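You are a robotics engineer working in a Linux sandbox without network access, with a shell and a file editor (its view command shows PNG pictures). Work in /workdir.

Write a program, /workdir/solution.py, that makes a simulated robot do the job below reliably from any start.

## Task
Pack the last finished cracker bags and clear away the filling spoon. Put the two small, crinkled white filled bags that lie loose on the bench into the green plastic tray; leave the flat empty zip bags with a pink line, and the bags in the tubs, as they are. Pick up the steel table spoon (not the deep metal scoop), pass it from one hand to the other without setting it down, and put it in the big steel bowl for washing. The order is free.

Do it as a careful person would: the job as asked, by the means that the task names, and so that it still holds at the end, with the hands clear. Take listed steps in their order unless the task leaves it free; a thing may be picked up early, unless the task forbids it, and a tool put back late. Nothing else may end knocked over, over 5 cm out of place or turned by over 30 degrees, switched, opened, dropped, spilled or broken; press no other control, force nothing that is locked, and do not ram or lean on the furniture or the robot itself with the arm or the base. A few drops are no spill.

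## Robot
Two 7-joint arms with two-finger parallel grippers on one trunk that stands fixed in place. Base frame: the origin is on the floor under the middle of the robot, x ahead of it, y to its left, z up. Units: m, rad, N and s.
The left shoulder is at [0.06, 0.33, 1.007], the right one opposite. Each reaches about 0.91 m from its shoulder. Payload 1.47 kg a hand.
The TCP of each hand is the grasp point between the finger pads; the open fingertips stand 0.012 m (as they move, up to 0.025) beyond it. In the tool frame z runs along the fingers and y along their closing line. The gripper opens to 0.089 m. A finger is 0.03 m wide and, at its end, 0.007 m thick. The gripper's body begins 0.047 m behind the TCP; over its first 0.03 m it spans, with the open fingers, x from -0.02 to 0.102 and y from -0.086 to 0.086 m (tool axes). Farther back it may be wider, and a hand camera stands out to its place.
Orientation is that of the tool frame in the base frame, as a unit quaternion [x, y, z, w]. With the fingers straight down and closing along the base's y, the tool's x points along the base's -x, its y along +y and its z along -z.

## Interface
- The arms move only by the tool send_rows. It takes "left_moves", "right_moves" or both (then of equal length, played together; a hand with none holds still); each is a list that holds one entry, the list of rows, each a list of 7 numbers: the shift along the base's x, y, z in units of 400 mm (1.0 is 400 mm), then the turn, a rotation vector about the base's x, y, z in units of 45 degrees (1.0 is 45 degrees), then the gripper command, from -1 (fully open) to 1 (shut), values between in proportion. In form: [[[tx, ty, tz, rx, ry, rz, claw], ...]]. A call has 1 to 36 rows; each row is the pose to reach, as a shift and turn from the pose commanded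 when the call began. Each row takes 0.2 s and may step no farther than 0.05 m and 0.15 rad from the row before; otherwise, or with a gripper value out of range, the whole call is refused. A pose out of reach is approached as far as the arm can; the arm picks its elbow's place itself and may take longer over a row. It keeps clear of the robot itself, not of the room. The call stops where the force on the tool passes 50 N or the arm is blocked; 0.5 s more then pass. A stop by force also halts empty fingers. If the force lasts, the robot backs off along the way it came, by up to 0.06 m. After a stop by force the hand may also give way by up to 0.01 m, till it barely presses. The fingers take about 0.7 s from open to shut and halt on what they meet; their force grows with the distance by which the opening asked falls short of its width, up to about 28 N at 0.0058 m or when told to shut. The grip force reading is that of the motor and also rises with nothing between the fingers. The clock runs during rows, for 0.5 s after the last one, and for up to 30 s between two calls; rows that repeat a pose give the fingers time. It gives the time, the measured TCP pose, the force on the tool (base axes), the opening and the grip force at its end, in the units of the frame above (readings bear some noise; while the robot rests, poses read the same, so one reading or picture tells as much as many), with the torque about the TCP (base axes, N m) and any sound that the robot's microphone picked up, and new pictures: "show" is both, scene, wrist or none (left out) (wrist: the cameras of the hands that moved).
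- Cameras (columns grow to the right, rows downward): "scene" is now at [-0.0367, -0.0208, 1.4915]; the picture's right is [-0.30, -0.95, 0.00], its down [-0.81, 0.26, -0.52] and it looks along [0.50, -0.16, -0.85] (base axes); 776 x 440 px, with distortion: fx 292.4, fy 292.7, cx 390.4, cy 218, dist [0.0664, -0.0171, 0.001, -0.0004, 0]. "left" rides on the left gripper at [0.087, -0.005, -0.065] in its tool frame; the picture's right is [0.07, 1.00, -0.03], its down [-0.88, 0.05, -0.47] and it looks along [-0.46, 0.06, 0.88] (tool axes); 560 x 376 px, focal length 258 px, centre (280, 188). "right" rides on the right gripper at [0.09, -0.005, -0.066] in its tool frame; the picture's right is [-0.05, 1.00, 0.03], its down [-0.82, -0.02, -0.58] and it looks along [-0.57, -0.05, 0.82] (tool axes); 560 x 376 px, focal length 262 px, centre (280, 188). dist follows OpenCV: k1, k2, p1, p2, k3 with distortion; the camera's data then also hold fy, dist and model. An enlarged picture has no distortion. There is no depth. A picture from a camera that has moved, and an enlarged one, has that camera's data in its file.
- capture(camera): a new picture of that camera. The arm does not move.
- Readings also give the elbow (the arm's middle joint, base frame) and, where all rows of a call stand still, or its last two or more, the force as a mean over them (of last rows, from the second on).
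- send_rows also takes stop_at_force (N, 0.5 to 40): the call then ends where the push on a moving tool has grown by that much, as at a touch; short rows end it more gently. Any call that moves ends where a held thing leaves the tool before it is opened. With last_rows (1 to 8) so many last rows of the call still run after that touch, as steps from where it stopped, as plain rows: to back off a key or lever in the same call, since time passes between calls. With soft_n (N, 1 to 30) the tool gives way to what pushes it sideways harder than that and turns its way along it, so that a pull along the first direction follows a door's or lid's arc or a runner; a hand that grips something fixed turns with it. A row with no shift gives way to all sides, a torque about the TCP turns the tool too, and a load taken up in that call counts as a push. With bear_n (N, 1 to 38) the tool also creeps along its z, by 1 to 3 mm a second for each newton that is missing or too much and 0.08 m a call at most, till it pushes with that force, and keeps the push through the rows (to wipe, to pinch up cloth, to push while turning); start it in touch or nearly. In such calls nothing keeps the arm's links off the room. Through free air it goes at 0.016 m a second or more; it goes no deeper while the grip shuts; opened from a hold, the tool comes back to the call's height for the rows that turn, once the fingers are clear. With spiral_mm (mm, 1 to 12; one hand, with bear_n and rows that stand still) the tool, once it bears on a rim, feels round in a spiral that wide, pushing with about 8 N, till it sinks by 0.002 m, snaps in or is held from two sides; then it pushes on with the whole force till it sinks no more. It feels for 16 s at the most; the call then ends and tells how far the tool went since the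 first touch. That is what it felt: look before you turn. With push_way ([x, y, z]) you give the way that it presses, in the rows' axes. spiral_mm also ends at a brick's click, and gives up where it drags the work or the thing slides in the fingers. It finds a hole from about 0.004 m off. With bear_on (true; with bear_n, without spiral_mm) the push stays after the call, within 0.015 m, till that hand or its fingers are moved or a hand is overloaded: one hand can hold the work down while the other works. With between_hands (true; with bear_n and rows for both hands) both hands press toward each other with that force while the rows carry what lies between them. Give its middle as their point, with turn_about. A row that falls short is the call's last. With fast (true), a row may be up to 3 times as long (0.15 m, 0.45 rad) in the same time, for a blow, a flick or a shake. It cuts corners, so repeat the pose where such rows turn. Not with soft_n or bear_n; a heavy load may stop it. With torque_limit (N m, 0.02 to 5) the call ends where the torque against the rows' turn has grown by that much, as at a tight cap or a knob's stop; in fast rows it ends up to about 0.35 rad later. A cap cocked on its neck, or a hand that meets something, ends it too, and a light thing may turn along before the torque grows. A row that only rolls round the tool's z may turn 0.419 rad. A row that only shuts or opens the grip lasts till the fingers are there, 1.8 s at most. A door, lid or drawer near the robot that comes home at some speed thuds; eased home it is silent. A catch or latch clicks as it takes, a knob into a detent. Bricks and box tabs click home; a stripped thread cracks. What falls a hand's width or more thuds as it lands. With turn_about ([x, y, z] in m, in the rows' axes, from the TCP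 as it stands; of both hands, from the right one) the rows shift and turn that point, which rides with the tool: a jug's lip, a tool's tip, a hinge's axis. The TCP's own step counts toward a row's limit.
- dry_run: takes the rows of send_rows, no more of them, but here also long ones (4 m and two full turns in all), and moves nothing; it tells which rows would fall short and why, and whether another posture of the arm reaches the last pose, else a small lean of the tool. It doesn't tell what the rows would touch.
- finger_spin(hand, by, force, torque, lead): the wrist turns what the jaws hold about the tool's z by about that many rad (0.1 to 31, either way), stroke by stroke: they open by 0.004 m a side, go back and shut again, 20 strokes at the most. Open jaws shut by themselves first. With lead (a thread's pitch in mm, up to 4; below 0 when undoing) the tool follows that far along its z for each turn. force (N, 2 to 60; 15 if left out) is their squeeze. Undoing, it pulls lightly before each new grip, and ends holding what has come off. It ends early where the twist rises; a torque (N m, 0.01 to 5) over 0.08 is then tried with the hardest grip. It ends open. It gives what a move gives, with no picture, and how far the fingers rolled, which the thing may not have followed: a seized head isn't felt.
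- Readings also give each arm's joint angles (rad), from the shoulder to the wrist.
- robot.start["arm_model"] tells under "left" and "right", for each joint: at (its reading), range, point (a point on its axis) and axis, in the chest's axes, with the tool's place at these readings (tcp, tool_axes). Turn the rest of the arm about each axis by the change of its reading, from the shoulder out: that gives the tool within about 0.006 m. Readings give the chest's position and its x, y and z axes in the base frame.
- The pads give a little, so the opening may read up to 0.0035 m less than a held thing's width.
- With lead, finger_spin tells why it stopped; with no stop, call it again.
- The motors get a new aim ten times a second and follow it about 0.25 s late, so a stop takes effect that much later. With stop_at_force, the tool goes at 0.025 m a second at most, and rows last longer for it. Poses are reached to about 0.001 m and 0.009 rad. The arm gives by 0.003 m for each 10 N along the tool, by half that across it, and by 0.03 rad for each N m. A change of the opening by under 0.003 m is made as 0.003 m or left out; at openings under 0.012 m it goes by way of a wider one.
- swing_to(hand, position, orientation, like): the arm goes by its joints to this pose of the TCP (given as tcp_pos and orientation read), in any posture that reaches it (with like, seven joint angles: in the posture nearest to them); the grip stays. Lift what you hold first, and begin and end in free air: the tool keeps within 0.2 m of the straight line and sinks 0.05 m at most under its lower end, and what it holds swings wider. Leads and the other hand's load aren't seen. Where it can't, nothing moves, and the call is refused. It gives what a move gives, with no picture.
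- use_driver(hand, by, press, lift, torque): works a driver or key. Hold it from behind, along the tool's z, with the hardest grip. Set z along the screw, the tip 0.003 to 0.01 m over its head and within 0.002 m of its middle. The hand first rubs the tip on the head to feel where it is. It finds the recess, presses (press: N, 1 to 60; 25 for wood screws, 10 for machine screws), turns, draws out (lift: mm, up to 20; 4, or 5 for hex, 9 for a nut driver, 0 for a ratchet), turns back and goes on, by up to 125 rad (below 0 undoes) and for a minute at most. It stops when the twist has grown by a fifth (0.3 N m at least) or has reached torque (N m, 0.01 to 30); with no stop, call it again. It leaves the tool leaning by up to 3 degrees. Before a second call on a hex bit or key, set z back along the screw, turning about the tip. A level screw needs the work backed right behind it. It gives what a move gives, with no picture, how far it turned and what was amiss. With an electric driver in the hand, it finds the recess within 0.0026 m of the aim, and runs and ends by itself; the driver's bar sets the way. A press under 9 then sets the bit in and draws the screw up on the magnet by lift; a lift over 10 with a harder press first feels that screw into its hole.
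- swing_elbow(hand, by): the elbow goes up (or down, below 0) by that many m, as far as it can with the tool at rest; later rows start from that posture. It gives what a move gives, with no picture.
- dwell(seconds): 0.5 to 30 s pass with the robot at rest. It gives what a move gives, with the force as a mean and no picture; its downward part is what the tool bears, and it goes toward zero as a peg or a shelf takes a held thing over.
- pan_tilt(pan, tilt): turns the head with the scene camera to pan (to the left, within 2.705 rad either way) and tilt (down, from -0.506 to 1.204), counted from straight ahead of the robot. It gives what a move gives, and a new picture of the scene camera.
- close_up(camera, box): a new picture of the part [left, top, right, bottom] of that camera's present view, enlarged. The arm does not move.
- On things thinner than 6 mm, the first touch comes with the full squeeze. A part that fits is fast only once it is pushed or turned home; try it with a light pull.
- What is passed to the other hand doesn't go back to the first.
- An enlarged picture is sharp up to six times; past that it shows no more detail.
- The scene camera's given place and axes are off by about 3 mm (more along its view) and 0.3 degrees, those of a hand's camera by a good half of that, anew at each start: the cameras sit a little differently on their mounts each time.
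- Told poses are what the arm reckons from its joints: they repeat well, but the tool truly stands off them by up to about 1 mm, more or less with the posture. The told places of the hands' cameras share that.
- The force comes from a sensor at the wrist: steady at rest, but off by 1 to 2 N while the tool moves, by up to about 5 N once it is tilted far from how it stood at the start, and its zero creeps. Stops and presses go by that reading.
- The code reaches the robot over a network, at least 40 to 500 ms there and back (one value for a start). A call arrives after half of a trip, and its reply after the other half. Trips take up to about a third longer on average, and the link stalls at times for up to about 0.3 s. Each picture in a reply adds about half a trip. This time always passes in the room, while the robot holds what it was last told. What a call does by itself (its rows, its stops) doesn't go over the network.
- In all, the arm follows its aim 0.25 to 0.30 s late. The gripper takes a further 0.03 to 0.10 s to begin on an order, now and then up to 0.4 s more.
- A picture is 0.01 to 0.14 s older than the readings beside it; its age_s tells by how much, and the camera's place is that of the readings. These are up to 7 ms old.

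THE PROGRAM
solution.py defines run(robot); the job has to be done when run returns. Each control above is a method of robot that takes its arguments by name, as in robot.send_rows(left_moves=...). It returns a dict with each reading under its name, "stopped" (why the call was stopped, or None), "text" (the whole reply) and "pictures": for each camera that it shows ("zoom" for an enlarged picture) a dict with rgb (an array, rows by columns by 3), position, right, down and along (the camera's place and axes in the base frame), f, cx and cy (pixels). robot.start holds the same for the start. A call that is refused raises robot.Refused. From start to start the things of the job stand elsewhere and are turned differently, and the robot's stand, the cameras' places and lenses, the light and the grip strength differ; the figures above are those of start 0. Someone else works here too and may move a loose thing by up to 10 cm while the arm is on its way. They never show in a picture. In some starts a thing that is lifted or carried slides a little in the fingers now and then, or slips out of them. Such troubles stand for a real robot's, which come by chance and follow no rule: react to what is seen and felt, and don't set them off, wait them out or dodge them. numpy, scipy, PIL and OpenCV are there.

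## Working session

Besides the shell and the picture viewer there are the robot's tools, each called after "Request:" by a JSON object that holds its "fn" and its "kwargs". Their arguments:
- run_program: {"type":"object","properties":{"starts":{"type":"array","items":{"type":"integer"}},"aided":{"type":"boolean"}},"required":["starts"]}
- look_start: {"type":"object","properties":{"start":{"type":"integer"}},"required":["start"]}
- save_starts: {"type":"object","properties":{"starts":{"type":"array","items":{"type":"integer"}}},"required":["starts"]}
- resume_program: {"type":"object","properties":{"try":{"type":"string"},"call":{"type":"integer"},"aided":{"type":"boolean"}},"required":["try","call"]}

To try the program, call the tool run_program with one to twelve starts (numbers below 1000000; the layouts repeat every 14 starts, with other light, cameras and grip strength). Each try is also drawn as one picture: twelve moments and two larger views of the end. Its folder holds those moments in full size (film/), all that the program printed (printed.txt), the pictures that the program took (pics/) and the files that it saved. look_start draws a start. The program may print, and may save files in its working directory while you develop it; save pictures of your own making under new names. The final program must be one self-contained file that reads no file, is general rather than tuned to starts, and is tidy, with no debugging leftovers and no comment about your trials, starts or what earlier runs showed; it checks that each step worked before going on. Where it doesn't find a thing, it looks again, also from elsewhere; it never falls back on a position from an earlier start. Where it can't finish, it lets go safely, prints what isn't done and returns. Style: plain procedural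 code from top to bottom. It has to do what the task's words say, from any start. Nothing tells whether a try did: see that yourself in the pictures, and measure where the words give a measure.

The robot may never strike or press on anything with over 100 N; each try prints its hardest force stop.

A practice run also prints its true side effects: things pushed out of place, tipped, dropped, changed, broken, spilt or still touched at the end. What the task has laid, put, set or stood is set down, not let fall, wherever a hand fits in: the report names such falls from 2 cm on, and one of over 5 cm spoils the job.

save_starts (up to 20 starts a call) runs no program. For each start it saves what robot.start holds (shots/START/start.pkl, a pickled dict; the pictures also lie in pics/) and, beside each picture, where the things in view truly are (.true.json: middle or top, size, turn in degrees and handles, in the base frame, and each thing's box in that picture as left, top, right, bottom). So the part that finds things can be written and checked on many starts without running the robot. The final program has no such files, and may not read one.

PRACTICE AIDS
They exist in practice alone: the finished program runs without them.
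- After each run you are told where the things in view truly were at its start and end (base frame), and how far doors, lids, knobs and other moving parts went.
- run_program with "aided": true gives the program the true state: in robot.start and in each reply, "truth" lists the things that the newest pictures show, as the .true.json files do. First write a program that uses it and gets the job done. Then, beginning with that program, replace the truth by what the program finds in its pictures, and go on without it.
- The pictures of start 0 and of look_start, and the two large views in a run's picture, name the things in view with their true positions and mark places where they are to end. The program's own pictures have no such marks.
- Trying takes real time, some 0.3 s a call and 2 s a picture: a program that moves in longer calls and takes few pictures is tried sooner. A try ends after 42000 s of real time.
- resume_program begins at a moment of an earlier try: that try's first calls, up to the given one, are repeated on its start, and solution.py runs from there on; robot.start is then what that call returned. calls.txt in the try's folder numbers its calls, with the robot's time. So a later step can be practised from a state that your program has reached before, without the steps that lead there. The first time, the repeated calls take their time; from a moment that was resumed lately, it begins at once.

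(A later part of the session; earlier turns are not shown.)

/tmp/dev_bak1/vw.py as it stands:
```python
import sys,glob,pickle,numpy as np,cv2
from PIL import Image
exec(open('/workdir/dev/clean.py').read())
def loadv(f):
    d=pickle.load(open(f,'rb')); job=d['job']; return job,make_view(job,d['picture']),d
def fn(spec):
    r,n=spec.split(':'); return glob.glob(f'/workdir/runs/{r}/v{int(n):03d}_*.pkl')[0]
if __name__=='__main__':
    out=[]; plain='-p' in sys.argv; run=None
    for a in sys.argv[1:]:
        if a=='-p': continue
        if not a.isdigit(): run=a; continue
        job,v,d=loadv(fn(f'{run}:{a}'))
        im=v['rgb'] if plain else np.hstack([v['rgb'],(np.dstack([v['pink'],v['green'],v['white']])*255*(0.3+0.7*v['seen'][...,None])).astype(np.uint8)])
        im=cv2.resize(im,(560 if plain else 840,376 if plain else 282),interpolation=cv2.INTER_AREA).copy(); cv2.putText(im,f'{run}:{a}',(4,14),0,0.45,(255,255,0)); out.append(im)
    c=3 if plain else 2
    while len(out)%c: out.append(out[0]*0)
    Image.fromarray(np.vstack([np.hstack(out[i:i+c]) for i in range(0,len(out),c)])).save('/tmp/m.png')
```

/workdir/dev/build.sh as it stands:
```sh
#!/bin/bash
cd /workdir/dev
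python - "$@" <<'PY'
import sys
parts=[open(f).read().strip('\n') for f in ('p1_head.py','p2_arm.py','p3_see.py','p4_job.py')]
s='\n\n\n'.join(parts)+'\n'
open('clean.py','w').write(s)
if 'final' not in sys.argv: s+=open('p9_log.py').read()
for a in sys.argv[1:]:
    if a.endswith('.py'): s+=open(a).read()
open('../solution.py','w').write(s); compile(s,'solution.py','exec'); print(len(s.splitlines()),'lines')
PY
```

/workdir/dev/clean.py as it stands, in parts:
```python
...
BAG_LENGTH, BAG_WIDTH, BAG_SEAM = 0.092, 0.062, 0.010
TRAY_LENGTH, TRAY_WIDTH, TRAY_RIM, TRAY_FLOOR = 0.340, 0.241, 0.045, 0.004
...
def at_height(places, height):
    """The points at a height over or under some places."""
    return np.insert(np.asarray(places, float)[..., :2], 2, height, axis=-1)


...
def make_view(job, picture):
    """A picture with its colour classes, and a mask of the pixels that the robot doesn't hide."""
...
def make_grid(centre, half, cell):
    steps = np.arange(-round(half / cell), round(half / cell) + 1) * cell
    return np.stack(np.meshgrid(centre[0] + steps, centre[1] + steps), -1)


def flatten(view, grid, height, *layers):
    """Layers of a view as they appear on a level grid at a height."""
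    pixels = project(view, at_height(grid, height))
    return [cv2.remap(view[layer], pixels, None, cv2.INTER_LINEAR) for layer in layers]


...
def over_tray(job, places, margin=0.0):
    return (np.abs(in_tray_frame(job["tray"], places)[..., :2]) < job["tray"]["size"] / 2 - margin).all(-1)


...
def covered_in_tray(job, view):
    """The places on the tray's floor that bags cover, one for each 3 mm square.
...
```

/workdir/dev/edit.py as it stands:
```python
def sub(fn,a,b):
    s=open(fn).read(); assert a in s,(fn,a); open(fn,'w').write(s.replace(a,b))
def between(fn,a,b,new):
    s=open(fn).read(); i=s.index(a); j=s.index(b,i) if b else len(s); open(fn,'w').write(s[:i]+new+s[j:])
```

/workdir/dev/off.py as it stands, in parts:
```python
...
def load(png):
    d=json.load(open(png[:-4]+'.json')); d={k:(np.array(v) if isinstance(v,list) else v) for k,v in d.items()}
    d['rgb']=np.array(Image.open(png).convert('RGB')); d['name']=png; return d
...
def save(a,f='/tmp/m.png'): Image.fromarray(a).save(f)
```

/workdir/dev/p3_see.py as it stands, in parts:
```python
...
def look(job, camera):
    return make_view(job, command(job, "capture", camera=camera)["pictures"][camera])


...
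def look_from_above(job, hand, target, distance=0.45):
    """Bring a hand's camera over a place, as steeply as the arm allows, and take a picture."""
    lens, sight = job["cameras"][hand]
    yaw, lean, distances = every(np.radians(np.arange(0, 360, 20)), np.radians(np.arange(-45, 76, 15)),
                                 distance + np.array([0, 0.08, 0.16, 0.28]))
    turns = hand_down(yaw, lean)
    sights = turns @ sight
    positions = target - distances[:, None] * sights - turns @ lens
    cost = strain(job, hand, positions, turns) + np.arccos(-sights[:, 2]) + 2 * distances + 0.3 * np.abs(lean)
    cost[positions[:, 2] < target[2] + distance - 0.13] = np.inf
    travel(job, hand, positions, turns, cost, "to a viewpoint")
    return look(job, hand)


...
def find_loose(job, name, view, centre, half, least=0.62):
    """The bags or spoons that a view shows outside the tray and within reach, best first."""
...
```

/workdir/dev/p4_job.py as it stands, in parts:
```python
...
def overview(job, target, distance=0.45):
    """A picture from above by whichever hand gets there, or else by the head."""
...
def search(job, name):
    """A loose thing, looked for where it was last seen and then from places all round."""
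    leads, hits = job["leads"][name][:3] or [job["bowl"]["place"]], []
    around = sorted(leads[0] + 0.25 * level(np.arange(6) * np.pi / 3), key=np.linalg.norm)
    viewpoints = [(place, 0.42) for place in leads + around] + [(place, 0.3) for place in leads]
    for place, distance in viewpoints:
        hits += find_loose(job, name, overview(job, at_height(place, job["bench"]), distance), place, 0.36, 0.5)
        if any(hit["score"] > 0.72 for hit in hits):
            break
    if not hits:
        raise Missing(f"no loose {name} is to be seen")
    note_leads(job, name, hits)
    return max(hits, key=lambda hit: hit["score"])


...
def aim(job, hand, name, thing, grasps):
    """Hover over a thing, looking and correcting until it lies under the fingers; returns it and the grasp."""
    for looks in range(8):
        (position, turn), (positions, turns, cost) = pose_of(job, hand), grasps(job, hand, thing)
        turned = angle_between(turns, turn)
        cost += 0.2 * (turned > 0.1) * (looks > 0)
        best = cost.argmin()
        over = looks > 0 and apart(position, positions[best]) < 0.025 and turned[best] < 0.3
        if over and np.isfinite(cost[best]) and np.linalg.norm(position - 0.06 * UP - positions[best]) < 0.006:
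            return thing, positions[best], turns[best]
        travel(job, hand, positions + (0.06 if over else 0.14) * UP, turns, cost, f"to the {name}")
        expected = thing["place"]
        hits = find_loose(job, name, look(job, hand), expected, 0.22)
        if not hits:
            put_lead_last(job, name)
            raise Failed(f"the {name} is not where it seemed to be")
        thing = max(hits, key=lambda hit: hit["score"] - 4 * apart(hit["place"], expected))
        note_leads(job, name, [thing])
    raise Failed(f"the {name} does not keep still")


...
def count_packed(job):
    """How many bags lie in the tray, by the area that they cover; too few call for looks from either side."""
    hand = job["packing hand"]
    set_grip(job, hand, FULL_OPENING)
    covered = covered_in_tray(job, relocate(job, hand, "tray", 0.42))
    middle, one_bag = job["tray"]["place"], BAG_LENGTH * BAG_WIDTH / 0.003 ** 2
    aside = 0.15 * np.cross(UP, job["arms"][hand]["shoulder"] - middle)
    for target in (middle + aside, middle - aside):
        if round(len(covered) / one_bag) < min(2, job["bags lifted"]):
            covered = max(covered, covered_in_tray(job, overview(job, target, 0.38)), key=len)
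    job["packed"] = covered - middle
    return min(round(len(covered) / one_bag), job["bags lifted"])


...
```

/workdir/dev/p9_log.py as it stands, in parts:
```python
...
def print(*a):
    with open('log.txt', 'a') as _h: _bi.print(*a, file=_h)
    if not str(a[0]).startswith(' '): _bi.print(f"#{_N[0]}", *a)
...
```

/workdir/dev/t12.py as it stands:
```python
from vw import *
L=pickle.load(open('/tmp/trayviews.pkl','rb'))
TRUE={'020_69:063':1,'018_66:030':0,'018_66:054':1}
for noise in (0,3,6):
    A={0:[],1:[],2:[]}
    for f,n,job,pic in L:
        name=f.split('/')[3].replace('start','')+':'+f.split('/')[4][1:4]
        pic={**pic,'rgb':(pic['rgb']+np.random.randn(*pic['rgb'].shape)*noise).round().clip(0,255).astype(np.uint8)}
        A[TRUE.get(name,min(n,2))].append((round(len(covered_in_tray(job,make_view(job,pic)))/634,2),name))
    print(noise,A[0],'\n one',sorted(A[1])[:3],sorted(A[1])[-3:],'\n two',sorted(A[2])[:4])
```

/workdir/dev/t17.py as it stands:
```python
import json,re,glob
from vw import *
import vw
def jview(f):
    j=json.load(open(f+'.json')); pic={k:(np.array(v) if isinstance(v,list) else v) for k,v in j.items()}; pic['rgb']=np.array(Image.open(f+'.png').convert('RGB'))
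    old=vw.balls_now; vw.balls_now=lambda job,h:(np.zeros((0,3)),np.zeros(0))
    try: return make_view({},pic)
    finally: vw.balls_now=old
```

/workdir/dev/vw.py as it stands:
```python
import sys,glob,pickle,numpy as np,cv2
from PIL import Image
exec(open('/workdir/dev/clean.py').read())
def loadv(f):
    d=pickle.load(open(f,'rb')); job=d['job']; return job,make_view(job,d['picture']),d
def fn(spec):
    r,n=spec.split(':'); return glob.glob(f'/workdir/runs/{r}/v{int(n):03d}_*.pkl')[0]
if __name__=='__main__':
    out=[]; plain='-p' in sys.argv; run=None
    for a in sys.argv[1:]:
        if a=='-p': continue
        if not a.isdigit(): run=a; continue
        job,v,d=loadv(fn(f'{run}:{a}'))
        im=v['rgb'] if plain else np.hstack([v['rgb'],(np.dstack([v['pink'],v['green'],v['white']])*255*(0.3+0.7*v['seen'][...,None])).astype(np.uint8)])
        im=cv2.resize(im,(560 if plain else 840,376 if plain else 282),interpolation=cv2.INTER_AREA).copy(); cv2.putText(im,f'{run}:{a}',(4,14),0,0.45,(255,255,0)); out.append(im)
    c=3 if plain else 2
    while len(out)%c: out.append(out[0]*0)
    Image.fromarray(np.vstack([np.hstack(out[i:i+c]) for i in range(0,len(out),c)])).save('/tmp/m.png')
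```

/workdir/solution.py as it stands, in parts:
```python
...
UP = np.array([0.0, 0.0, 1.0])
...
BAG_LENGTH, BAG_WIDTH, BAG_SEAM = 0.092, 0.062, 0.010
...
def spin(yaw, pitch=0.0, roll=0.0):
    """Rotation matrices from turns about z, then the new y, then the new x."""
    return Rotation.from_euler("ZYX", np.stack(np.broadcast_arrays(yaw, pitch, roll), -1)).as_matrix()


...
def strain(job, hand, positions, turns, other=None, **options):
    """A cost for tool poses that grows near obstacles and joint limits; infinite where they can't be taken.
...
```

```bash
cd /workdir/dev && export OMP_NUM_THREADS=1 OPENBLAS_NUM_THREADS=1; cat > t18.py <<'E'
from t17 import *
job={'bench':0.728,'tray':{'place':np.array([0.933,-0.309,0.728]),'size':np.array([0.34,0.241]),'yaw':np.radians(3)}}
rows=[]
for n in ('050','084','086','089','091','131'):
    view=jview(f'/workdir/runs/025_start213/pics/{n}_right'); print(n,round(len(covered_in_tray(job,view))/634,2))
    grid = make_grid(job["tray"]["place"], 0.21, 0.003); places = at_height(grid, job["bench"])
    white, tone, seen = flatten(view, grid, job["bench"] + TRAY_FLOOR + BAG_SEAM, "white", "tone", "seen")
    rgb=np.exp(tone)-12
    floor, tone = over_tray(job, places, 0.022), tone.mean(2)
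    detail = cv2.GaussianBlur(np.abs(tone - cv2.GaussianBlur(tone, (0, 0), 1.2)), (0, 0), 1.0)
    smooth = floor & (detail < 0.011 + np.median(detail[floor])); print('  med',np.median(detail[floor]))
    _, patches = cv2.connectedComponents(smooth.astype(np.uint8), connectivity=4)
    covered = floor & (white * seen > 0.5) & ~np.isin(patches, patches[smooth & (white < 0.5)])
    g=lambda x:np.dstack([x]*3)
    rows.append(np.vstack([rgb[25:-25],g(np.clip(detail/0.025,0,1)*255)[25:-25],np.dstack([covered*255,smooth*120,white*255])[25:-25]]))
Image.fromarray(cv2.resize(np.hstack(rows[:4]).clip(0,255).astype(np.uint8),None,fx=2.5,fy=2.5,interpolation=cv2.INTER_NEAREST)).save('/tmp/m.png')
E
python t18.py
```

```text
050 0.0
  med 0.011254236
084 1.1
  med 0.012244501
086 1.44
  med 0.0120987715
089 1.67
  med 0.01720979
091 1.93
  med 0.012911297
131 1.91
  med 0.015179636
```

View /tmp/m.png

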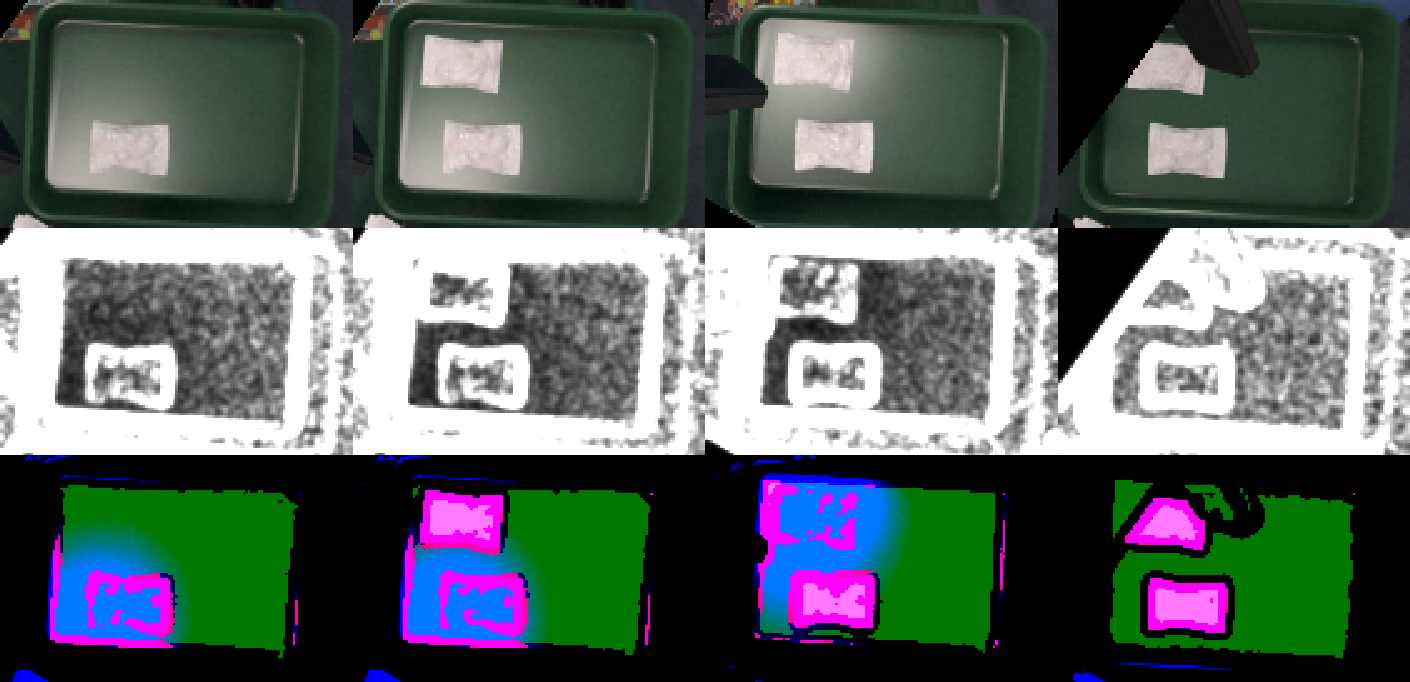

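```bash
cd /workdir/dev && export OMP_NUM_THREADS=1 OPENBLAS_NUM_THREADS=1; ls -la /tmp/trayviews.pkl; cat > t19a.py <<'E'
from t17 import *
L=pickle.load(open('/tmp/trayviews.pkl','rb')); TRUE={'020_69:063':1,'018_66:030':0,'018_66:054':1}; out=[]
def add(name,n,noise,job,view):
    grid = make_grid(job["tray"]["place"], 0.21, 0.003); places = at_height(grid, job["bench"])
    white, tone, seen = flatten(view, grid, job["bench"] + TRAY_FLOOR + BAG_SEAM, "white", "tone", "seen")
    out.append((name,n,noise,white,tone,seen,over_tray(job, places, 0.022)))
rng=np.random.default_rng(0)
for noise in (0,4):
    for f,n,job,pic in L:
        name=f.split('/')[3].replace('start','')+':'+f.split('/')[4][1:4]
        pic={**pic,'rgb':(pic['rgb']+rng.normal(size=pic['rgb'].shape)*noise).round().clip(0,255).astype(np.uint8)}
        add(name,TRUE.get(name,min(n,2)),noise,job,make_view(job,pic))
job={'bench':0.728,'tray':{'place':np.array([0.933,-0.309,0.728]),'size':np.array([0.34,0.241]),'yaw':np.radians(3)}}
for k,n in (('050',1),('052',1),('084',2),('086',2),('091',2),('131',2)): add('213:'+k,n,0,job,jview(f'/workdir/runs/025_start213/pics/{k}_right'))
pickle.dump(out,open('/tmp/flat_tray.pkl','wb')); print(len(out))
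E
python t19a.py; cat > t19.py <<'E'
import pickle,numpy as np,cv2
D=pickle.load(open('/tmp/flat_tray.pkl','rb'))
def cov(white,tone,seen,floor,mode,th,op):
    tone=tone.mean(2)
    if mode=='lin': tone=np.exp(tone)/170
    if mode=='sqrt': tone=2*np.exp(tone/2)/13
    detail = cv2.GaussianBlur(np.abs(tone - cv2.GaussianBlur(tone, (0, 0), 1.2)), (0, 0), 1.0)
    smooth = (floor & (detail < th + np.median(detail[floor]))).astype(np.uint8)
    if op: smooth=cv2.morphologyEx(smooth,cv2.MORPH_OPEN,np.ones((op,op)))
    _, patches = cv2.connectedComponents(smooth, connectivity=4)
    covered = floor & (white * seen > 0.5) & ~np.isin(patches, patches[(smooth>0) & (white < 0.5)])
    return cv2.morphologyEx(covered.astype(np.uint8), cv2.MORPH_OPEN, np.ones((7, 7))).sum()/634
if __name__=='__main__':
  for mode in ('log','sqrt','lin'):
    for th in (0.007,0.009,0.011):
      for op in (0,3):
        A={0:[],1:[],2:[]}
        for name,n,noise,*a in D: A[n].append(cov(*a,mode,th,op))
        a1,a2=np.sort(A[1]),np.sort(A[2])
        print(mode,th,op,'zero',round(max(A[0]),2),'one<.5',(a1<.5).sum(),'max',a1[-3:].round(2),'two<1.5',(a2<1.5).sum(),a2[:4].round(2),len(a1),len(a2))
E
python t19.py
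```

```text
-rw-r--r-- 1 agent agent 99060834 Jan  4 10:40 /tmp/trayviews.pkl
314
log 0.007 0 zero 0.0 one<.5 2 max [1.26 1.32 1.42] two<1.5 4 [1.06 1.17 1.18 1.27] 154 158
log 0.007 3 zero 0.0 one<.5 1 max [1.44 1.46 1.55] two<1.5 2 [1.33 1.43 1.73 1.74] 154 158
log 0.009 0 zero 0.0 one<.5 3 max [1.26 1.29 1.35] two<1.5 6 [1.06 1.06 1.17 1.19] 154 158
log 0.009 3 zero 0.0 one<.5 3 max [1.38 1.44 1.45] two<1.5 4 [1.27 1.31 1.33 1.45] 154 158
log 0.011 0 zero 0.0 one<.5 4 max [1.24 1.25 1.29] two<1.5 6 [1.06 1.06 1.1  1.16] 154 158
log 0.011 3 zero 0.0 one<.5 3 max [1.34 1.44 1.45] two<1.5 6 [1.2  1.22 1.25 1.32] 154 158
sqrt 0.007 0 zero 0.0 one<.5 0 max [1.26 1.41 1.43] two<1.5 0 [1.54 1.74 1.74 1.75] 154 158
sqrt 0.007 3 zero 0.0 one<.5 0 max [1.48 1.51 1.56] two<1.5 0 [1.74 1.74 1.75 1.75] 154 158
sqrt 0.009 0 zero 0.0 one<.5 1 max [1.26 1.33 1.4 ] two<1.5 2 [1.3  1.45 1.66 1.74] 154 158
sqrt 0.009 3 zero 0.0 one<.5 0 max [1.46 1.47 1.55] two<1.5 0 [1.74 1.74 1.75 1.75] 154 158
sqrt 0.011 0 zero 0.0 one<.5 3 max [1.26 1.27 1.33] two<1.5 5 [1.17 1.19 1.28 1.29] 154 158
sqrt 0.011 3 zero 0.0 one<.5 2 max [1.38 1.44 1.46] two<1.5 2 [1.38 1.44 1.74 1.74] 154 158
lin 0.007 0 zero 0.0 one<.5 0 max [1.27 1.42 1.45] two<1.5 0 [1.74 1.74 1.75 1.75] 154 158
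lin 0.007 3 zero 0.0 one<.5 0 max [1.54 1.56 1.58] two<1.5 0 [1.74 1.74 1.75 1.75] 154 158
lin 0.009 0 zero 0.0 one<.5 0 max [1.26 1.38 1.41] two<1.5 0 [1.74 1.74 1.75 1.75] 154 158
lin 0.009 3 zero 0.0 one<.5 0 max [1.46 1.5  1.56] two<1.5 0 [1.74 1.74 1.75 1.75] 154 158
lin 0.011 0 zero 0.0 one<.5 0 max [1.26 1.32 1.38] two<1.5 1 [1.45 1.74 1.74 1.75] 154 158
lin 0.011 3 zero 0.0 one<.5 0 max [1.45 1.46 1.55] two<1.5 0 [1.74 1.74 1.75 1.75] 154 158
```

```bash
cd /workdir/dev && export OMP_NUM_THREADS=1 OPENBLAS_NUM_THREADS=1; for f in p3_see p4_job; do cp $f.py bak/${f}_025.py; done; cp ../solution.py bak/solution_025.py; python - <<'E'
from edit import *
sub('p3_see.py','''    floor, tone = over_tray(job, places, 0.022), tone.mean(2)
    detail = cv2.GaussianBlur(np.abs(tone - cv2.GaussianBlur(tone, (0, 0), 1.2)), (0, 0), 1.0)
    smooth = floor & (detail < 0.011 + np.median(detail[floor]))
''','''    floor, brightness = over_tray(job, places, 0.022), np.exp(tone.mean(2))
    detail = cv2.GaussianBlur(np.abs(brightness - cv2.GaussianBlur(brightness, (0, 0), 1.2)), (0, 0), 1.0)
    smooth = floor & (detail < 1.7 + np.median(detail[floor]))
''')
sub('p3_see.py','''    cost = strain(job, hand, positions, turns) + np.arccos(-sights[:, 2]) + 2 * distances + 0.3 * np.abs(lean)
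''','''    slant = np.arccos(np.clip(-sights[:, 2], -1, 1))
    cost = strain(job, hand, positions, turns) + slant + 2 * distances + 0.3 * np.abs(lean)
''')
sub('p4_job.py','''    middle, one_bag = job["tray"]["place"], BAG_LENGTH * BAG_WIDTH / 0.003 ** 2
    aside = 0.15 * np.cross(UP, job["arms"][hand]["shoulder"] - middle)
    for target in (middle + aside, middle - aside):
''','''    middle, one_bag = job["tray"]["place"], 1.05 * BAG_LENGTH * BAG_WIDTH / 0.003 ** 2
    nearer = at_height(0.2 * (job["arms"][hand]["shoulder"] - middle), 0.0)
    for target in middle + spin(np.radians([50, -50])) @ nearer:
''')
sub('p4_job.py','''find_loose(job, name, look(job, hand), expected, 0.22)''','''find_loose(job, name, look(job, hand), expected, 0.22, least=0.67)''')
sub('p4_job.py','''        hits += find_loose(job, name, overview(job, at_height(place, job["bench"]), distance), place, 0.36, 0.5)
''','''        hits += find_loose(job, name, overview(job, at_height(place, job["bench"]), distance), place, 0.36, least=0.5)
''')
E
./build.sh final; awk 'length>120{print FILENAME": "FNR": "length}' ../solution.py; python t12.py | cut -c1-260; python t18.py | grep -v med; python mock.py 3 11 2>&1 | grep -E "start|Trouble|Not done|Error|rows"
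```

```text
1404 lines
0 [(0.0, '018_66:030')] 
 one [(0.79, '020_45:035'), (0.89, '010_7:035'), (0.9, '010_8:031')] [(1.22, '020_47:036'), (1.26, '020_51:034'), (1.39, '020_69:063')] 
 two [(1.74, '022_97:064'), (1.75, '022_97:096'), (1.8, '015_36:061'), (1.82, '010_9:073')]
3 [(0.0, '018_66:030')] 
 one [(0.62, '020_45:035'), (0.9, '010_7:035'), (0.9, '010_8:031')] [(1.21, '020_47:036'), (1.24, '020_51:034'), (1.38, '020_69:063')] 
 two [(1.74, '022_97:064'), (1.75, '022_97:096'), (1.81, '015_36:061'), (1.82, '010_9:073')]
6 [(0.0, '018_66:030')] 
 one [(0.48, '020_45:035'), (0.89, '010_7:035'), (0.9, '010_8:031')] [(1.21, '020_47:036'), (1.25, '020_51:034'), (1.29, '020_69:063')] 
 two [(1.73, '022_97:064'), (1.75, '022_97:096'), (1.77, '020_45:060'), (1.81, '015_36:061')]
050 1.22
084 2.39
086 1.88
089 1.67
091 1.93
131 1.91
start 3
  rows 647 min gap -0.022 ['clear_spoon', 'fetch_spoon', 'hand_over', 'let_go', 'set_grip', 'set_grip'] 7.4s
start 11
  rows 862 min gap -0.022 ['clear_spoon', 'fetch_spoon', 'hand_over', 'let_go', 'set_grip', 'set_grip'] 7.3s
```

Request:
{"fn": "run_program", "kwargs": {"starts": [7002,7003,7004,7005,7006,7007,7008,7009,7010,7011,7012,7013]}}

```text
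start 7002: the program ran to its end; ended at 715 s after 270 calls; force stops 0; side effects: spoon on the floor; sachet was pushed out of place; left tub was pushed out of place; sachet was pushed out of place; sachet was pushed out of place; sachet was pushed out of place; picture: runs/026_start7002/film.png
truly, at the start (base frame, m): fresh cracker bag middle [0.489, 0.04, 0.724], turned 5.0 degrees; green tray top [0.932, -0.165, 0.718], turned 0.0 degrees; fresh cracker bag middle [0.535, -0.133, 0.724], turned 37.0 degrees; spoon middle [0.362, -0.06, 0.723], turned -118.0 degrees; mixing bowl top [0.404, 0.254, 0.718], turned 177.0 degrees; mixed cracker bag middle [0.62, 0.187, 0.902], turned -110.0 degrees; mixed cracker bag middle [0.647, 0.059, 0.867], turned -40.0 degrees; mixed cracker bag middle [0.601, 0.12, 0.88], turned -76.0 degrees; mixed cracker bag middle [0.66, 0.096, 0.911], turned 154.0 degrees; steel mixing bowl middle [0.404, 0.254, 0.776], turned 177.0 degrees; mixed cracker bag middle [0.711, 0.047, 0.894], turned 60.0 degrees; mixed cracker bag middle [0.658, 0.128, 0.902], turned -90.0 degrees; mixed cracker bag middle [0.662, 0.186, 0.908], turned -171.0 degrees; mixed cracker bag middle [0.612, 0.18, 0.845], turned -123.0 degrees; mixed cracker bag middle [0.63, 0.156, 0.854], turned -79.0 degrees; mixed cracker bag middle [0.661, 0.055, 0.816], turned -24.0 degrees
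truly, at the end (base frame, m): fresh cracker bag middle [0.845, -0.118, 0.726]; green tray top [0.932, -0.165, 0.718], turned 0.0 degrees; fresh cracker bag middle [0.85, -0.222, 0.727]; spoon middle [0.237, -0.073, 0.04], turned -2.0 degrees; mixing bowl top [0.404, 0.254, 0.718], turned 177.0 degrees
truly, parts that move: kitchen scale tare button slides from 0 (shut) to 2 (open) mm: -0 at the start, -0 to -0 on the way, -0 at the end
Trouble: the bowl is no longer to be seen.
Trouble: the bowl is no longer to be seen.
Trouble: the bowl is no longer to be seen.
Trouble: the bowl is no longer to be seen.
Trouble: the right hand's move ended early (stopped in row 20 (right hand): the held thing left the tool; the commanded pose is now the measured one).
Trouble: no loose spoon is to be seen.
Not done: the spoon was not seen to be in the bowl.

start 7003: the program ran to its end; ended at 255 s after 93 calls; force stops 0; side effects: none; picture: runs/026_start7003/film.png
truly, at the start (base frame, m): fresh cracker bag middle [0.364, -0.172, 0.737], turned 52.0 degrees; green tray top [0.933, -0.309, 0.731], turned -177.0 degrees; fresh cracker bag middle [0.483, -0.198, 0.737], turned 85.0 degrees; spoon middle [0.352, -0.273, 0.736], turned 9.0 degrees; mixing bowl top [0.347, 0.083, 0.731], turned 99.0 degrees; mixed cracker bag middle [0.552, -0.074, 0.88], turned -45.0 degrees; mixed cracker bag middle [0.536, 0.056, 0.915], turned -115.0 degrees; mixed cracker bag middle [0.511, -0.009, 0.893], turned -81.0 degrees; mixed cracker bag middle [0.568, -0.038, 0.924], turned 150.0 degrees; mixed cracker bag middle [0.616, -0.09, 0.907], turned 56.0 degrees; mixed cracker bag middle [0.569, -0.006, 0.915], turned -95.0 degrees; mixed cracker bag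 middle [0.578, 0.051, 0.921], turned -176.0 degrees; mixed cracker bag middle [0.566, -0.079, 0.829], turned -28.0 degrees; mixed cracker bag middle [0.543, 0.024, 0.867], turned -83.0 degrees; mixed cracker bag middle [0.579, -0.001, 0.896], turned 148.0 degrees; mixed cracker bag middle [0.527, 0.05, 0.858], turned -128.0 degrees
truly, at the end (base frame, m): fresh cracker bag middle [0.845, -0.356, 0.739]; green tray top [0.933, -0.309, 0.731], turned -177.0 degrees; fresh cracker bag middle [0.845, -0.272, 0.74]; spoon middle [0.354, 0.106, 0.776], turned -99.0 degrees; mixing bowl top [0.347, 0.083, 0.731], turned 99.0 degrees
truly, parts that move: kitchen scale tare button slides from 0 (shut) to 2 (open) mm: -0 at the start, -0 to -0 on the way, -0 at the end

start 7004: the program ran to its end; ended at 262 s after 95 calls; force stops 0; side effects: none; picture: runs/026_start7004/film.png
truly, at the start (base frame, m): fresh cracker bag middle [0.338, -0.017, 0.733], turned -60.0 degrees; green tray top [0.911, -0.127, 0.727], turned -5.0 degrees; fresh cracker bag middle [0.558, -0.034, 0.733], turned 89.0 degrees; spoon middle [0.42, -0.106, 0.732], turned -180.0 degrees; mixing bowl top [0.394, 0.199, 0.727], turned 4.0 degrees; mixed cracker bag middle [0.573, 0.157, 0.888], turned -77.0 degrees; mixed cracker bag middle [0.593, 0.224, 0.911], turned -111.0 degrees; mixed cracker bag middle [0.631, 0.132, 0.92], turned 154.0 degrees; mixed cracker bag middle [0.631, 0.164, 0.911], turned -91.0 degrees; mixed cracker bag middle [0.635, 0.222, 0.917], turned -172.0 degrees; steel mixing bowl middle [0.394, 0.199, 0.785], turned 4.0 degrees; mixed cracker bag middle [0.602, 0.193, 0.863], turned -79.0 degrees; mixed cracker bag middle [0.585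, 0.217, 0.854], turned -124.0 degrees; mixed cracker bag middle [0.64, 0.17, 0.892], turned 152.0 degrees; mixed cracker bag middle [0.618, 0.095, 0.876], turned -41.0 degrees; mixed cracker bag middle [0.681, 0.143, 0.91], turned 3.0 degrees
truly, at the end (base frame, m): fresh cracker bag middle [0.852, -0.173, 0.736]; green tray top [0.911, -0.127, 0.727], turned -5.0 degrees; fresh cracker bag middle [0.824, -0.076, 0.736]; spoon middle [0.398, 0.205, 0.772], turned -118.0 degrees; mixing bowl top [0.391, 0.194, 0.727], turned 4.0 degrees; kitchen scale tare button middle [0.509, 0.498, 0.742], slid to -0.0 (shut 0.0, open 0.002); pink bowl middle [0.625, 0.497, 0.783], turned -25.0 degrees
truly, parts that move: kitchen scale tare button slides from 0 (shut) to 2 (open) mm: -0 at the start, -0 to -0 on the way, -0 at the end

start 7005: the program ran to its end; ended at 262 s after 94 calls; force stops 0; side effects: none; picture: runs/026_start7005/film.png
truly, at the start (base frame, m): fresh cracker bag middle [0.368, -0.048, 0.726], turned 135.0 degrees; green tray top [0.893, -0.125, 0.72], turned 0.0 degrees; fresh cracker bag middle [0.524, -0.03, 0.726], turned 90.0 degrees; spoon middle [0.392, -0.13, 0.725], turned 11.0 degrees; mixing bowl top [0.36, 0.207, 0.72], turned -5.0 degrees; mixed cracker bag middle [0.554, 0.228, 0.904], turned -109.0 degrees; mixed cracker bag middle [0.536, 0.161, 0.881], turned -76.0 degrees; mixed cracker bag middle [0.593, 0.169, 0.904], turned -90.0 degrees; mixed cracker bag middle [0.595, 0.137, 0.913], turned 155.0 degrees; mixed cracker bag middle [0.597, 0.227, 0.91], turned -170.0 degrees; mixed cracker bag middle [0.564, 0.197, 0.856], turned -78.0 degrees; mixed cracker bag middle [0.546, 0.221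, 0.847], turned -122.0 degrees; mixed cracker bag middle [0.602, 0.175, 0.885], turned 153.0 degrees; mixed cracker bag middle [0.582, 0.1, 0.869], turned -40.0 degrees; mixed cracker bag middle [0.644, 0.149, 0.902], turned 4.0 degrees; mixed cracker bag middle [0.588, 0.181, 0.836], turned 178.0 degrees
truly, at the end (base frame, m): fresh cracker bag middle [0.807, -0.181, 0.728]; green tray top [0.893, -0.125, 0.72], turned 0.0 degrees; fresh cracker bag middle [0.834, -0.082, 0.728]; spoon middle [0.374, 0.227, 0.764], turned -125.0 degrees; mixing bowl top [0.36, 0.207, 0.72], turned -5.0 degrees; mixed cracker bag middle [0.554, 0.228, 0.904], turned -109.0 degrees; pink bowl middle [0.611, 0.535, 0.776], turned 60.0 degrees

start 7006: the program ran to its end; ended at 251 s after 91 calls; force stops 0; side effects: none; picture: runs/026_start7006/film.png
truly, at the start (base frame, m): fresh cracker bag middle [0.417, -0.203, 0.721], turned 17.0 degrees; green tray top [0.907, -0.269, 0.715], turned 176.0 degrees; fresh cracker bag middle [0.53, -0.255, 0.721], turned -90.0 degrees; spoon middle [0.33, -0.133, 0.72], turned -91.0 degrees; mixing bowl top [0.426, 0.15, 0.715], turned -7.0 degrees; mixed cracker bag middle [0.591, 0.055, 0.877], turned -83.0 degrees; mixed cracker bag middle [0.647, 0.024, 0.909], turned 147.0 degrees; mixed cracker bag middle [0.618, 0.12, 0.9], turned -117.0 degrees; mixed cracker bag middle [0.649, 0.056, 0.899], turned -97.0 degrees; steel mixing bowl middle [0.426, 0.15, 0.774], turned -7.0 degrees; mixed cracker bag middle [0.629, -0.011, 0.864], turned -47.0 degrees; mixed cracker bag middle [0.624, 0.088, 0.851], turned -85.0 degrees; mixed cracker bag middle [0.66, 0.113, 0.905], turned -178.0 degrees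; mixed cracker bag middle [0.609, 0.114, 0.842], turned -130.0 degrees; mixed cracker bag middle [0.659, 0.061, 0.88], turned 145.0 degrees; mixed cracker bag middle [0.601, 0.041, 0.812], turned -90.0 degrees
truly, at the end (base frame, m): fresh cracker bag middle [0.822, -0.214, 0.724]; green tray top [0.907, -0.269, 0.715], turned 176.0 degrees; fresh cracker bag middle [0.816, -0.308, 0.724]; spoon middle [0.432, 0.174, 0.761], turned -101.0 degrees; mixing bowl top [0.426, 0.148, 0.715], turned -8.0 degrees
truly, parts that move: kitchen scale tare button slides from 0 (shut) to 2 (open) mm: -0 at the start, -0 to -0 on the way, -0 at the end

start 7007: the program ran to its end; ended at 261 s after 95 calls; force stops 0; side effects: none; picture: runs/026_start7007/film.png
truly, at the start (base frame, m): fresh cracker bag middle [0.487, 0.094, 0.721], turned 61.0 degrees; green tray top [0.885, -0.372, 0.715], turned -34.0 degrees; fresh cracker bag middle [0.611, 0.022, 0.721], turned -127.0 degrees; spoon middle [0.445, 0.01, 0.72], turned -24.0 degrees; mixing bowl top [0.653, 0.285, 0.715], turned -38.0 degrees; mixed cracker bag middle [0.774, -0.008, 0.891], turned 19.0 degrees; empty zip bag middle [0.666, -0.144, 0.712], its own corners [[0.632, -0.189, 0.712], [0.694, -0.193, 0.713], [0.7, -0.101, 0.713], [0.638, -0.098, 0.711]], 100% lying open; empty zip bag middle [0.672, -0.128, 0.713], its own corners [[0.648, -0.179, 0.713], [0.709, -0.17, 0.713], [0.696, -0.079, 0.713], [0.635, -0.088, 0.712]], 100% lying open; mixed cracker bag middle [0.733, 0.043, 0.864], turned -81.0 degrees
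truly, at the end (base frame, m): fresh cracker bag middle [0.804, -0.379, 0.724]; green tray top [0.885, -0.372, 0.715], turned -34.0 degrees; fresh cracker bag middle [0.862, -0.297, 0.724]; spoon middle [0.638, 0.307, 0.759], turned -59.0 degrees; mixing bowl top [0.653, 0.284, 0.715], turned -38.0 degrees

start 7008: the program ran to its end; ended at 253 s after 93 calls; force stops 0; side effects: none; picture: runs/026_start7008/film.png
truly, at the start (base frame, m): fresh cracker bag middle [0.446, 0.128, 0.735], turned 64.0 degrees; green tray top [0.799, -0.337, 0.729], turned -40.0 degrees; fresh cracker bag middle [0.514, -0.15, 0.735], turned 143.0 degrees; spoon middle [0.354, 0.008, 0.734], turned 117.0 degrees; mixing bowl top [0.65, 0.266, 0.729], turned -42.0 degrees; mixed cracker bag middle [0.766, -0.032, 0.905], turned 20.0 degrees; empty zip bag middle [0.66, -0.168, 0.725], its own corners [[0.627, -0.214, 0.726], [0.688, -0.217, 0.726], [0.693, -0.125, 0.726], [0.632, -0.122, 0.725]], 100% lying open; empty zip bag middle [0.665, -0.151, 0.727], its own corners [[0.641, -0.203, 0.726], [0.703, -0.193, 0.727], [0.689, -0.102, 0.727], [0.628, -0.112, 0.725]], 100% lying open; mixed cracker bag middle [0.723, 0.018, 0.878], turned -80.0 degrees
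truly, at the end (base frame, m): fresh cracker bag middle [0.771, -0.382, 0.738]; green tray top [0.799, -0.337, 0.729], turned -40.0 degrees; fresh cracker bag middle [0.755, -0.247, 0.737]; spoon middle [0.647, 0.289, 0.774], turned -79.0 degrees; mixing bowl top [0.65, 0.267, 0.729], turned -42.0 degrees
truly, parts that move: kitchen scale tare button slides from 0 (shut) to 2 (open) mm: -0 at the start, -0 to -0 on the way, -0 at the end

start 7009: the program ran to its end; ended at 233 s after 93 calls; force stops 0; side effects: none; picture: runs/026_start7009/film.png
truly, at the start (base frame, m): fresh cracker bag middle [0.382, -0.052, 0.721], turned 66.0 degrees; green tray top [0.878, -0.164, 0.715], turned 3.0 degrees; fresh cracker bag middle [0.528, -0.058, 0.721], turned -88.0 degrees; spoon middle [0.394, -0.193, 0.72], turned -14.0 degrees; mixing bowl top [0.355, 0.149, 0.715], turned -8.0 degrees; mixed cracker bag middle [0.55, 0.173, 0.899], turned -107.0 degrees; mixed cracker bag middle [0.534, 0.105, 0.877], turned -74.0 degrees; mixed cracker bag middle [0.594, 0.083, 0.909], turned 157.0 degrees; mixed cracker bag middle [0.591, 0.116, 0.899], turned -88.0 degrees; mixed cracker bag middle [0.592, 0.173, 0.905], turned -168.0 degrees; mixed cracker bag middle [0.6, 0.122, 0.88], turned 155.0 degrees; mixed cracker bag middle [0.561, 0.142, 0.851], turned -76.0 degrees; mixed cracker bag middle [0.542, 0.166, 0.842], turned -120.0 degrees; mixed cracker bag middle [0.582, 0.046, 0.864], turned -37.0 degrees; mixed cracker bag middle [0.643, 0.097, 0.898], turned 6.0 degrees; mixed cracker bag middle [0.621, 0.099, 0.859], turned -109.0 degrees
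truly, at the end (base frame, m): fresh cracker bag middle [0.793, -0.226, 0.724]; green tray top [0.878, -0.164, 0.715], turned 3.0 degrees; fresh cracker bag middle [0.786, -0.123, 0.724]; spoon middle [0.368, 0.164, 0.762], turned -118.0 degrees; mixing bowl top [0.355, 0.148, 0.715], turned -9.0 degrees

start 7010: the program ran to its end; ended at 306 s after 110 calls; force stops 0; side effects: none; picture: runs/026_start7010/film.png
truly, at the start (base frame, m): fresh cracker bag middle [0.228, 0.648, 0.739], turned 93.0 degrees; green tray top [0.581, 0.376, 0.733], turned -41.0 degrees; fresh cracker bag middle [0.368, 0.693, 0.739], turned 72.0 degrees; spoon middle [0.178, 0.83, 0.738], turned 47.0 degrees
truly, at the end (base frame, m): fresh cracker bag middle [0.612, 0.409, 0.742]; green tray top [0.581, 0.376, 0.733], turned -41.0 degrees; fresh cracker bag middle [0.553, 0.337, 0.742]; spoon middle [0.453, 0.969, 0.779], turned 123.0 degrees; mixing bowl top [0.441, 0.986, 0.733], turned -23.0 degrees; mixed cracker bag middle [0.552, 0.681, 0.909], turned 20.0 degrees; mixed cracker bag middle [0.563, 0.663, 0.87], turned 157.0 degrees; mixed cracker bag middle [0.544, 0.751, 0.927], turned 114.0 degrees; mixed cracker bag middle [0.511, 0.732, 0.882], turned -81.0 degrees; mixed cracker bag middle [0.589, 0.728, 0.916], turned -37.0 degrees; mixed cracker bag middle [0.632, 0.656, 0.913], turned 19.0 degrees; mixed cracker bag middle [0.619, 0.705, 0.926], turned 103.0 degrees; mixed cracker bag middle [0.564, 0.777, 0.917], turned -131.0 degrees; mixed cracker bag middle [0.516, 0.808, 0.895], turned -117.0 degrees; mixed cracker bag middle [0.582, 0.707, 0.844], turned 41.0 degrees; mixed cracker bag middle [0.656, 0.747, 0.941],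 turned -42.0 degrees

start 7011: the program ran to its end; ended at 286 s after 106 calls; force stops 0; side effects: none; picture: runs/026_start7011/film.png
truly, at the start (base frame, m): fresh cracker bag middle [0.446, 0.579, 0.74], turned -47.0 degrees; green tray top [0.705, 0.205, 0.734], turned -39.0 degrees; fresh cracker bag middle [0.488, 0.469, 0.74], turned -45.0 degrees; spoon middle [0.286, 0.53, 0.738], turned 45.0 degrees; mixing bowl top [0.542, 0.804, 0.734], turned -52.0 degrees; mixed cracker bag middle [0.657, 0.579, 0.927], turned 115.0 degrees; mixed cracker bag middle [0.667, 0.509, 0.91], turned 21.0 degrees; mixed cracker bag middle [0.624, 0.559, 0.883], turned -79.0 degrees; mixed cracker bag middle [0.627, 0.635, 0.895], turned -115.0 degrees; mixed cracker bag middle [0.677, 0.605, 0.918], turned -130.0 degrees; mixed cracker bag middle [0.679, 0.492, 0.87], turned 159.0 degrees; mixed cracker bag middle [0.703, 0.557, 0.916], turned -36.0 degrees; mixed cracker bag middle [0.689, 0.573, 0.878], turned -151.0 degrees; mixed cracker bag middle [0.724, 0.547, 0.895], turned -74.0 degrees; mixed cracker bag middle [0.733, 0.535, 0.927], turned 105.0 degrees; mixed cracker bag middle [0.628, 0.618, 0.83], turned -122.0 degrees
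truly, at the end (base frame, m): fresh cracker bag middle [0.738, 0.241, 0.743]; green tray top [0.705, 0.205, 0.734], turned -39.0 degrees; fresh cracker bag middle [0.678, 0.171, 0.742]; spoon middle [0.562, 0.782, 0.779], turned 107.0 degrees; mixing bowl top [0.55, 0.806, 0.734], turned -51.0 degrees; mixed cracker bag middle [0.657, 0.579, 0.927], turned 115.0 degrees; mixed cracker bag middle [0.624, 0.559, 0.883], turned -79.0 degrees; mixed cracker bag middle [0.627, 0.635, 0.895], turned -115.0 degrees; mixed cracker bag middle [0.667, 0.509, 0.91], turned 21.0 degrees; mixed cracker bag middle [0.677, 0.605, 0.918], turned -130.0 degrees; mixed cracker bag middle [0.703, 0.557, 0.916], turned -36.0 degrees; mixed cracker bag middle [0.633, 0.546, 0.832], turned -63.0 degrees; mixed cracker bag middle [0.679, 0.492, 0.87], turned 159.0 degrees; mixed cracker bag middle [0.628, 0.618, 0.83], turned -122.0 degrees; mixed cracker bag middle [0.684, 0.675, 0.918], turned -149.0 degrees; mixed cracker bag middle [0.672, 0.645, 0.87], turned -118.0 degrees

start 7012: the program ran to its end; ended at 279 s after 96 calls; force stops 0; side effects: none; picture: runs/026_start7012/film.png
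truly, at the start (base frame, m): fresh cracker bag middle [0.388, 0.01, 0.723], turned 46.0 degrees; green tray top [0.862, -0.097, 0.717], turned 3.0 degrees; fresh cracker bag middle [0.512, -0.024, 0.723], turned 93.0 degrees; spoon middle [0.344, -0.147, 0.722], turned 168.0 degrees; mixing bowl top [0.332, 0.217, 0.717], turned 2.0 degrees; mixed cracker bag middle [0.528, 0.235, 0.902], turned -106.0 degrees; mixed cracker bag middle [0.513, 0.167, 0.879], turned -73.0 degrees; mixed cracker bag middle [0.57, 0.178, 0.902], turned -87.0 degrees; mixed cracker bag middle [0.574, 0.146, 0.911], turned 158.0 degrees; mixed cracker bag middle [0.571, 0.236, 0.907], turned -168.0 degrees; mixed cracker bag middle [0.579, 0.185, 0.882], turned 156.0 degrees; mixed cracker bag middle [0.54, 0.205, 0.853], turned -75.0 degrees; mixed cracker bag middle [0.521, 0.228, 0.845], turned -120.0 degrees; mixed cracker bag middle [0.594, 0.283, 0.88], turned -163.0 degrees; mixed cracker bag middle [0.622, 0.161, 0.9], turned 7.0 degrees; mixed cracker bag middle [0.563, 0.109, 0.866], turned -37.0 degrees
truly, at the end (base frame, m): fresh cracker bag middle [0.802, -0.148, 0.726]; green tray top [0.862, -0.097, 0.717], turned 3.0 degrees; fresh cracker bag middle [0.767, -0.061, 0.726]; spoon middle [0.345, 0.24, 0.762], turned -117.0 degrees; mixing bowl top [0.332, 0.217, 0.717], turned 2.0 degrees; kitchen scale tare button middle [0.468, 0.467, 0.733], slid to -0.0 (shut 0.0, open 0.002); mixed cracker bag middle [0.528, 0.235, 0.902], turned -106.0 degrees; pink bowl middle [0.585, 0.478, 0.774], turned -19.0 degrees; mixed cracker bag middle [0.594, 0.283, 0.88], turned -163.0 degrees; mixed cracker bag middle [0.571, 0.236, 0.907], turned -168.0 degrees
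truly, parts that move: kitchen scale tare button slides from 0 (shut) to 2 (open) mm: -0 at the start, -0 to -0 on the way, -0 at the end

start 7013: the program ran to its end; ended at 280 s after 99 calls; force stops 0; side effects: none; picture: runs/026_start7013/film.png
truly, at the start (base frame, m): fresh cracker bag middle [0.656, 0.099, 0.723], turned -76.0 degrees; green tray top [0.928, -0.373, 0.717], turned 142.0 degrees; fresh cracker bag middle [0.719, 0.0, 0.723], turned 43.0 degrees; spoon middle [0.51, 0.068, 0.722], turned -46.0 degrees
truly, at the end (base frame, m): fresh cracker bag middle [0.818, -0.357, 0.726]; green tray top [0.928, -0.373, 0.717], turned 142.0 degrees; fresh cracker bag middle [0.902, -0.3, 0.726]; spoon middle [0.793, 0.311, 0.763], turned -41.0 degrees; mixing bowl top [0.803, 0.296, 0.717], turned 35.0 degrees
```

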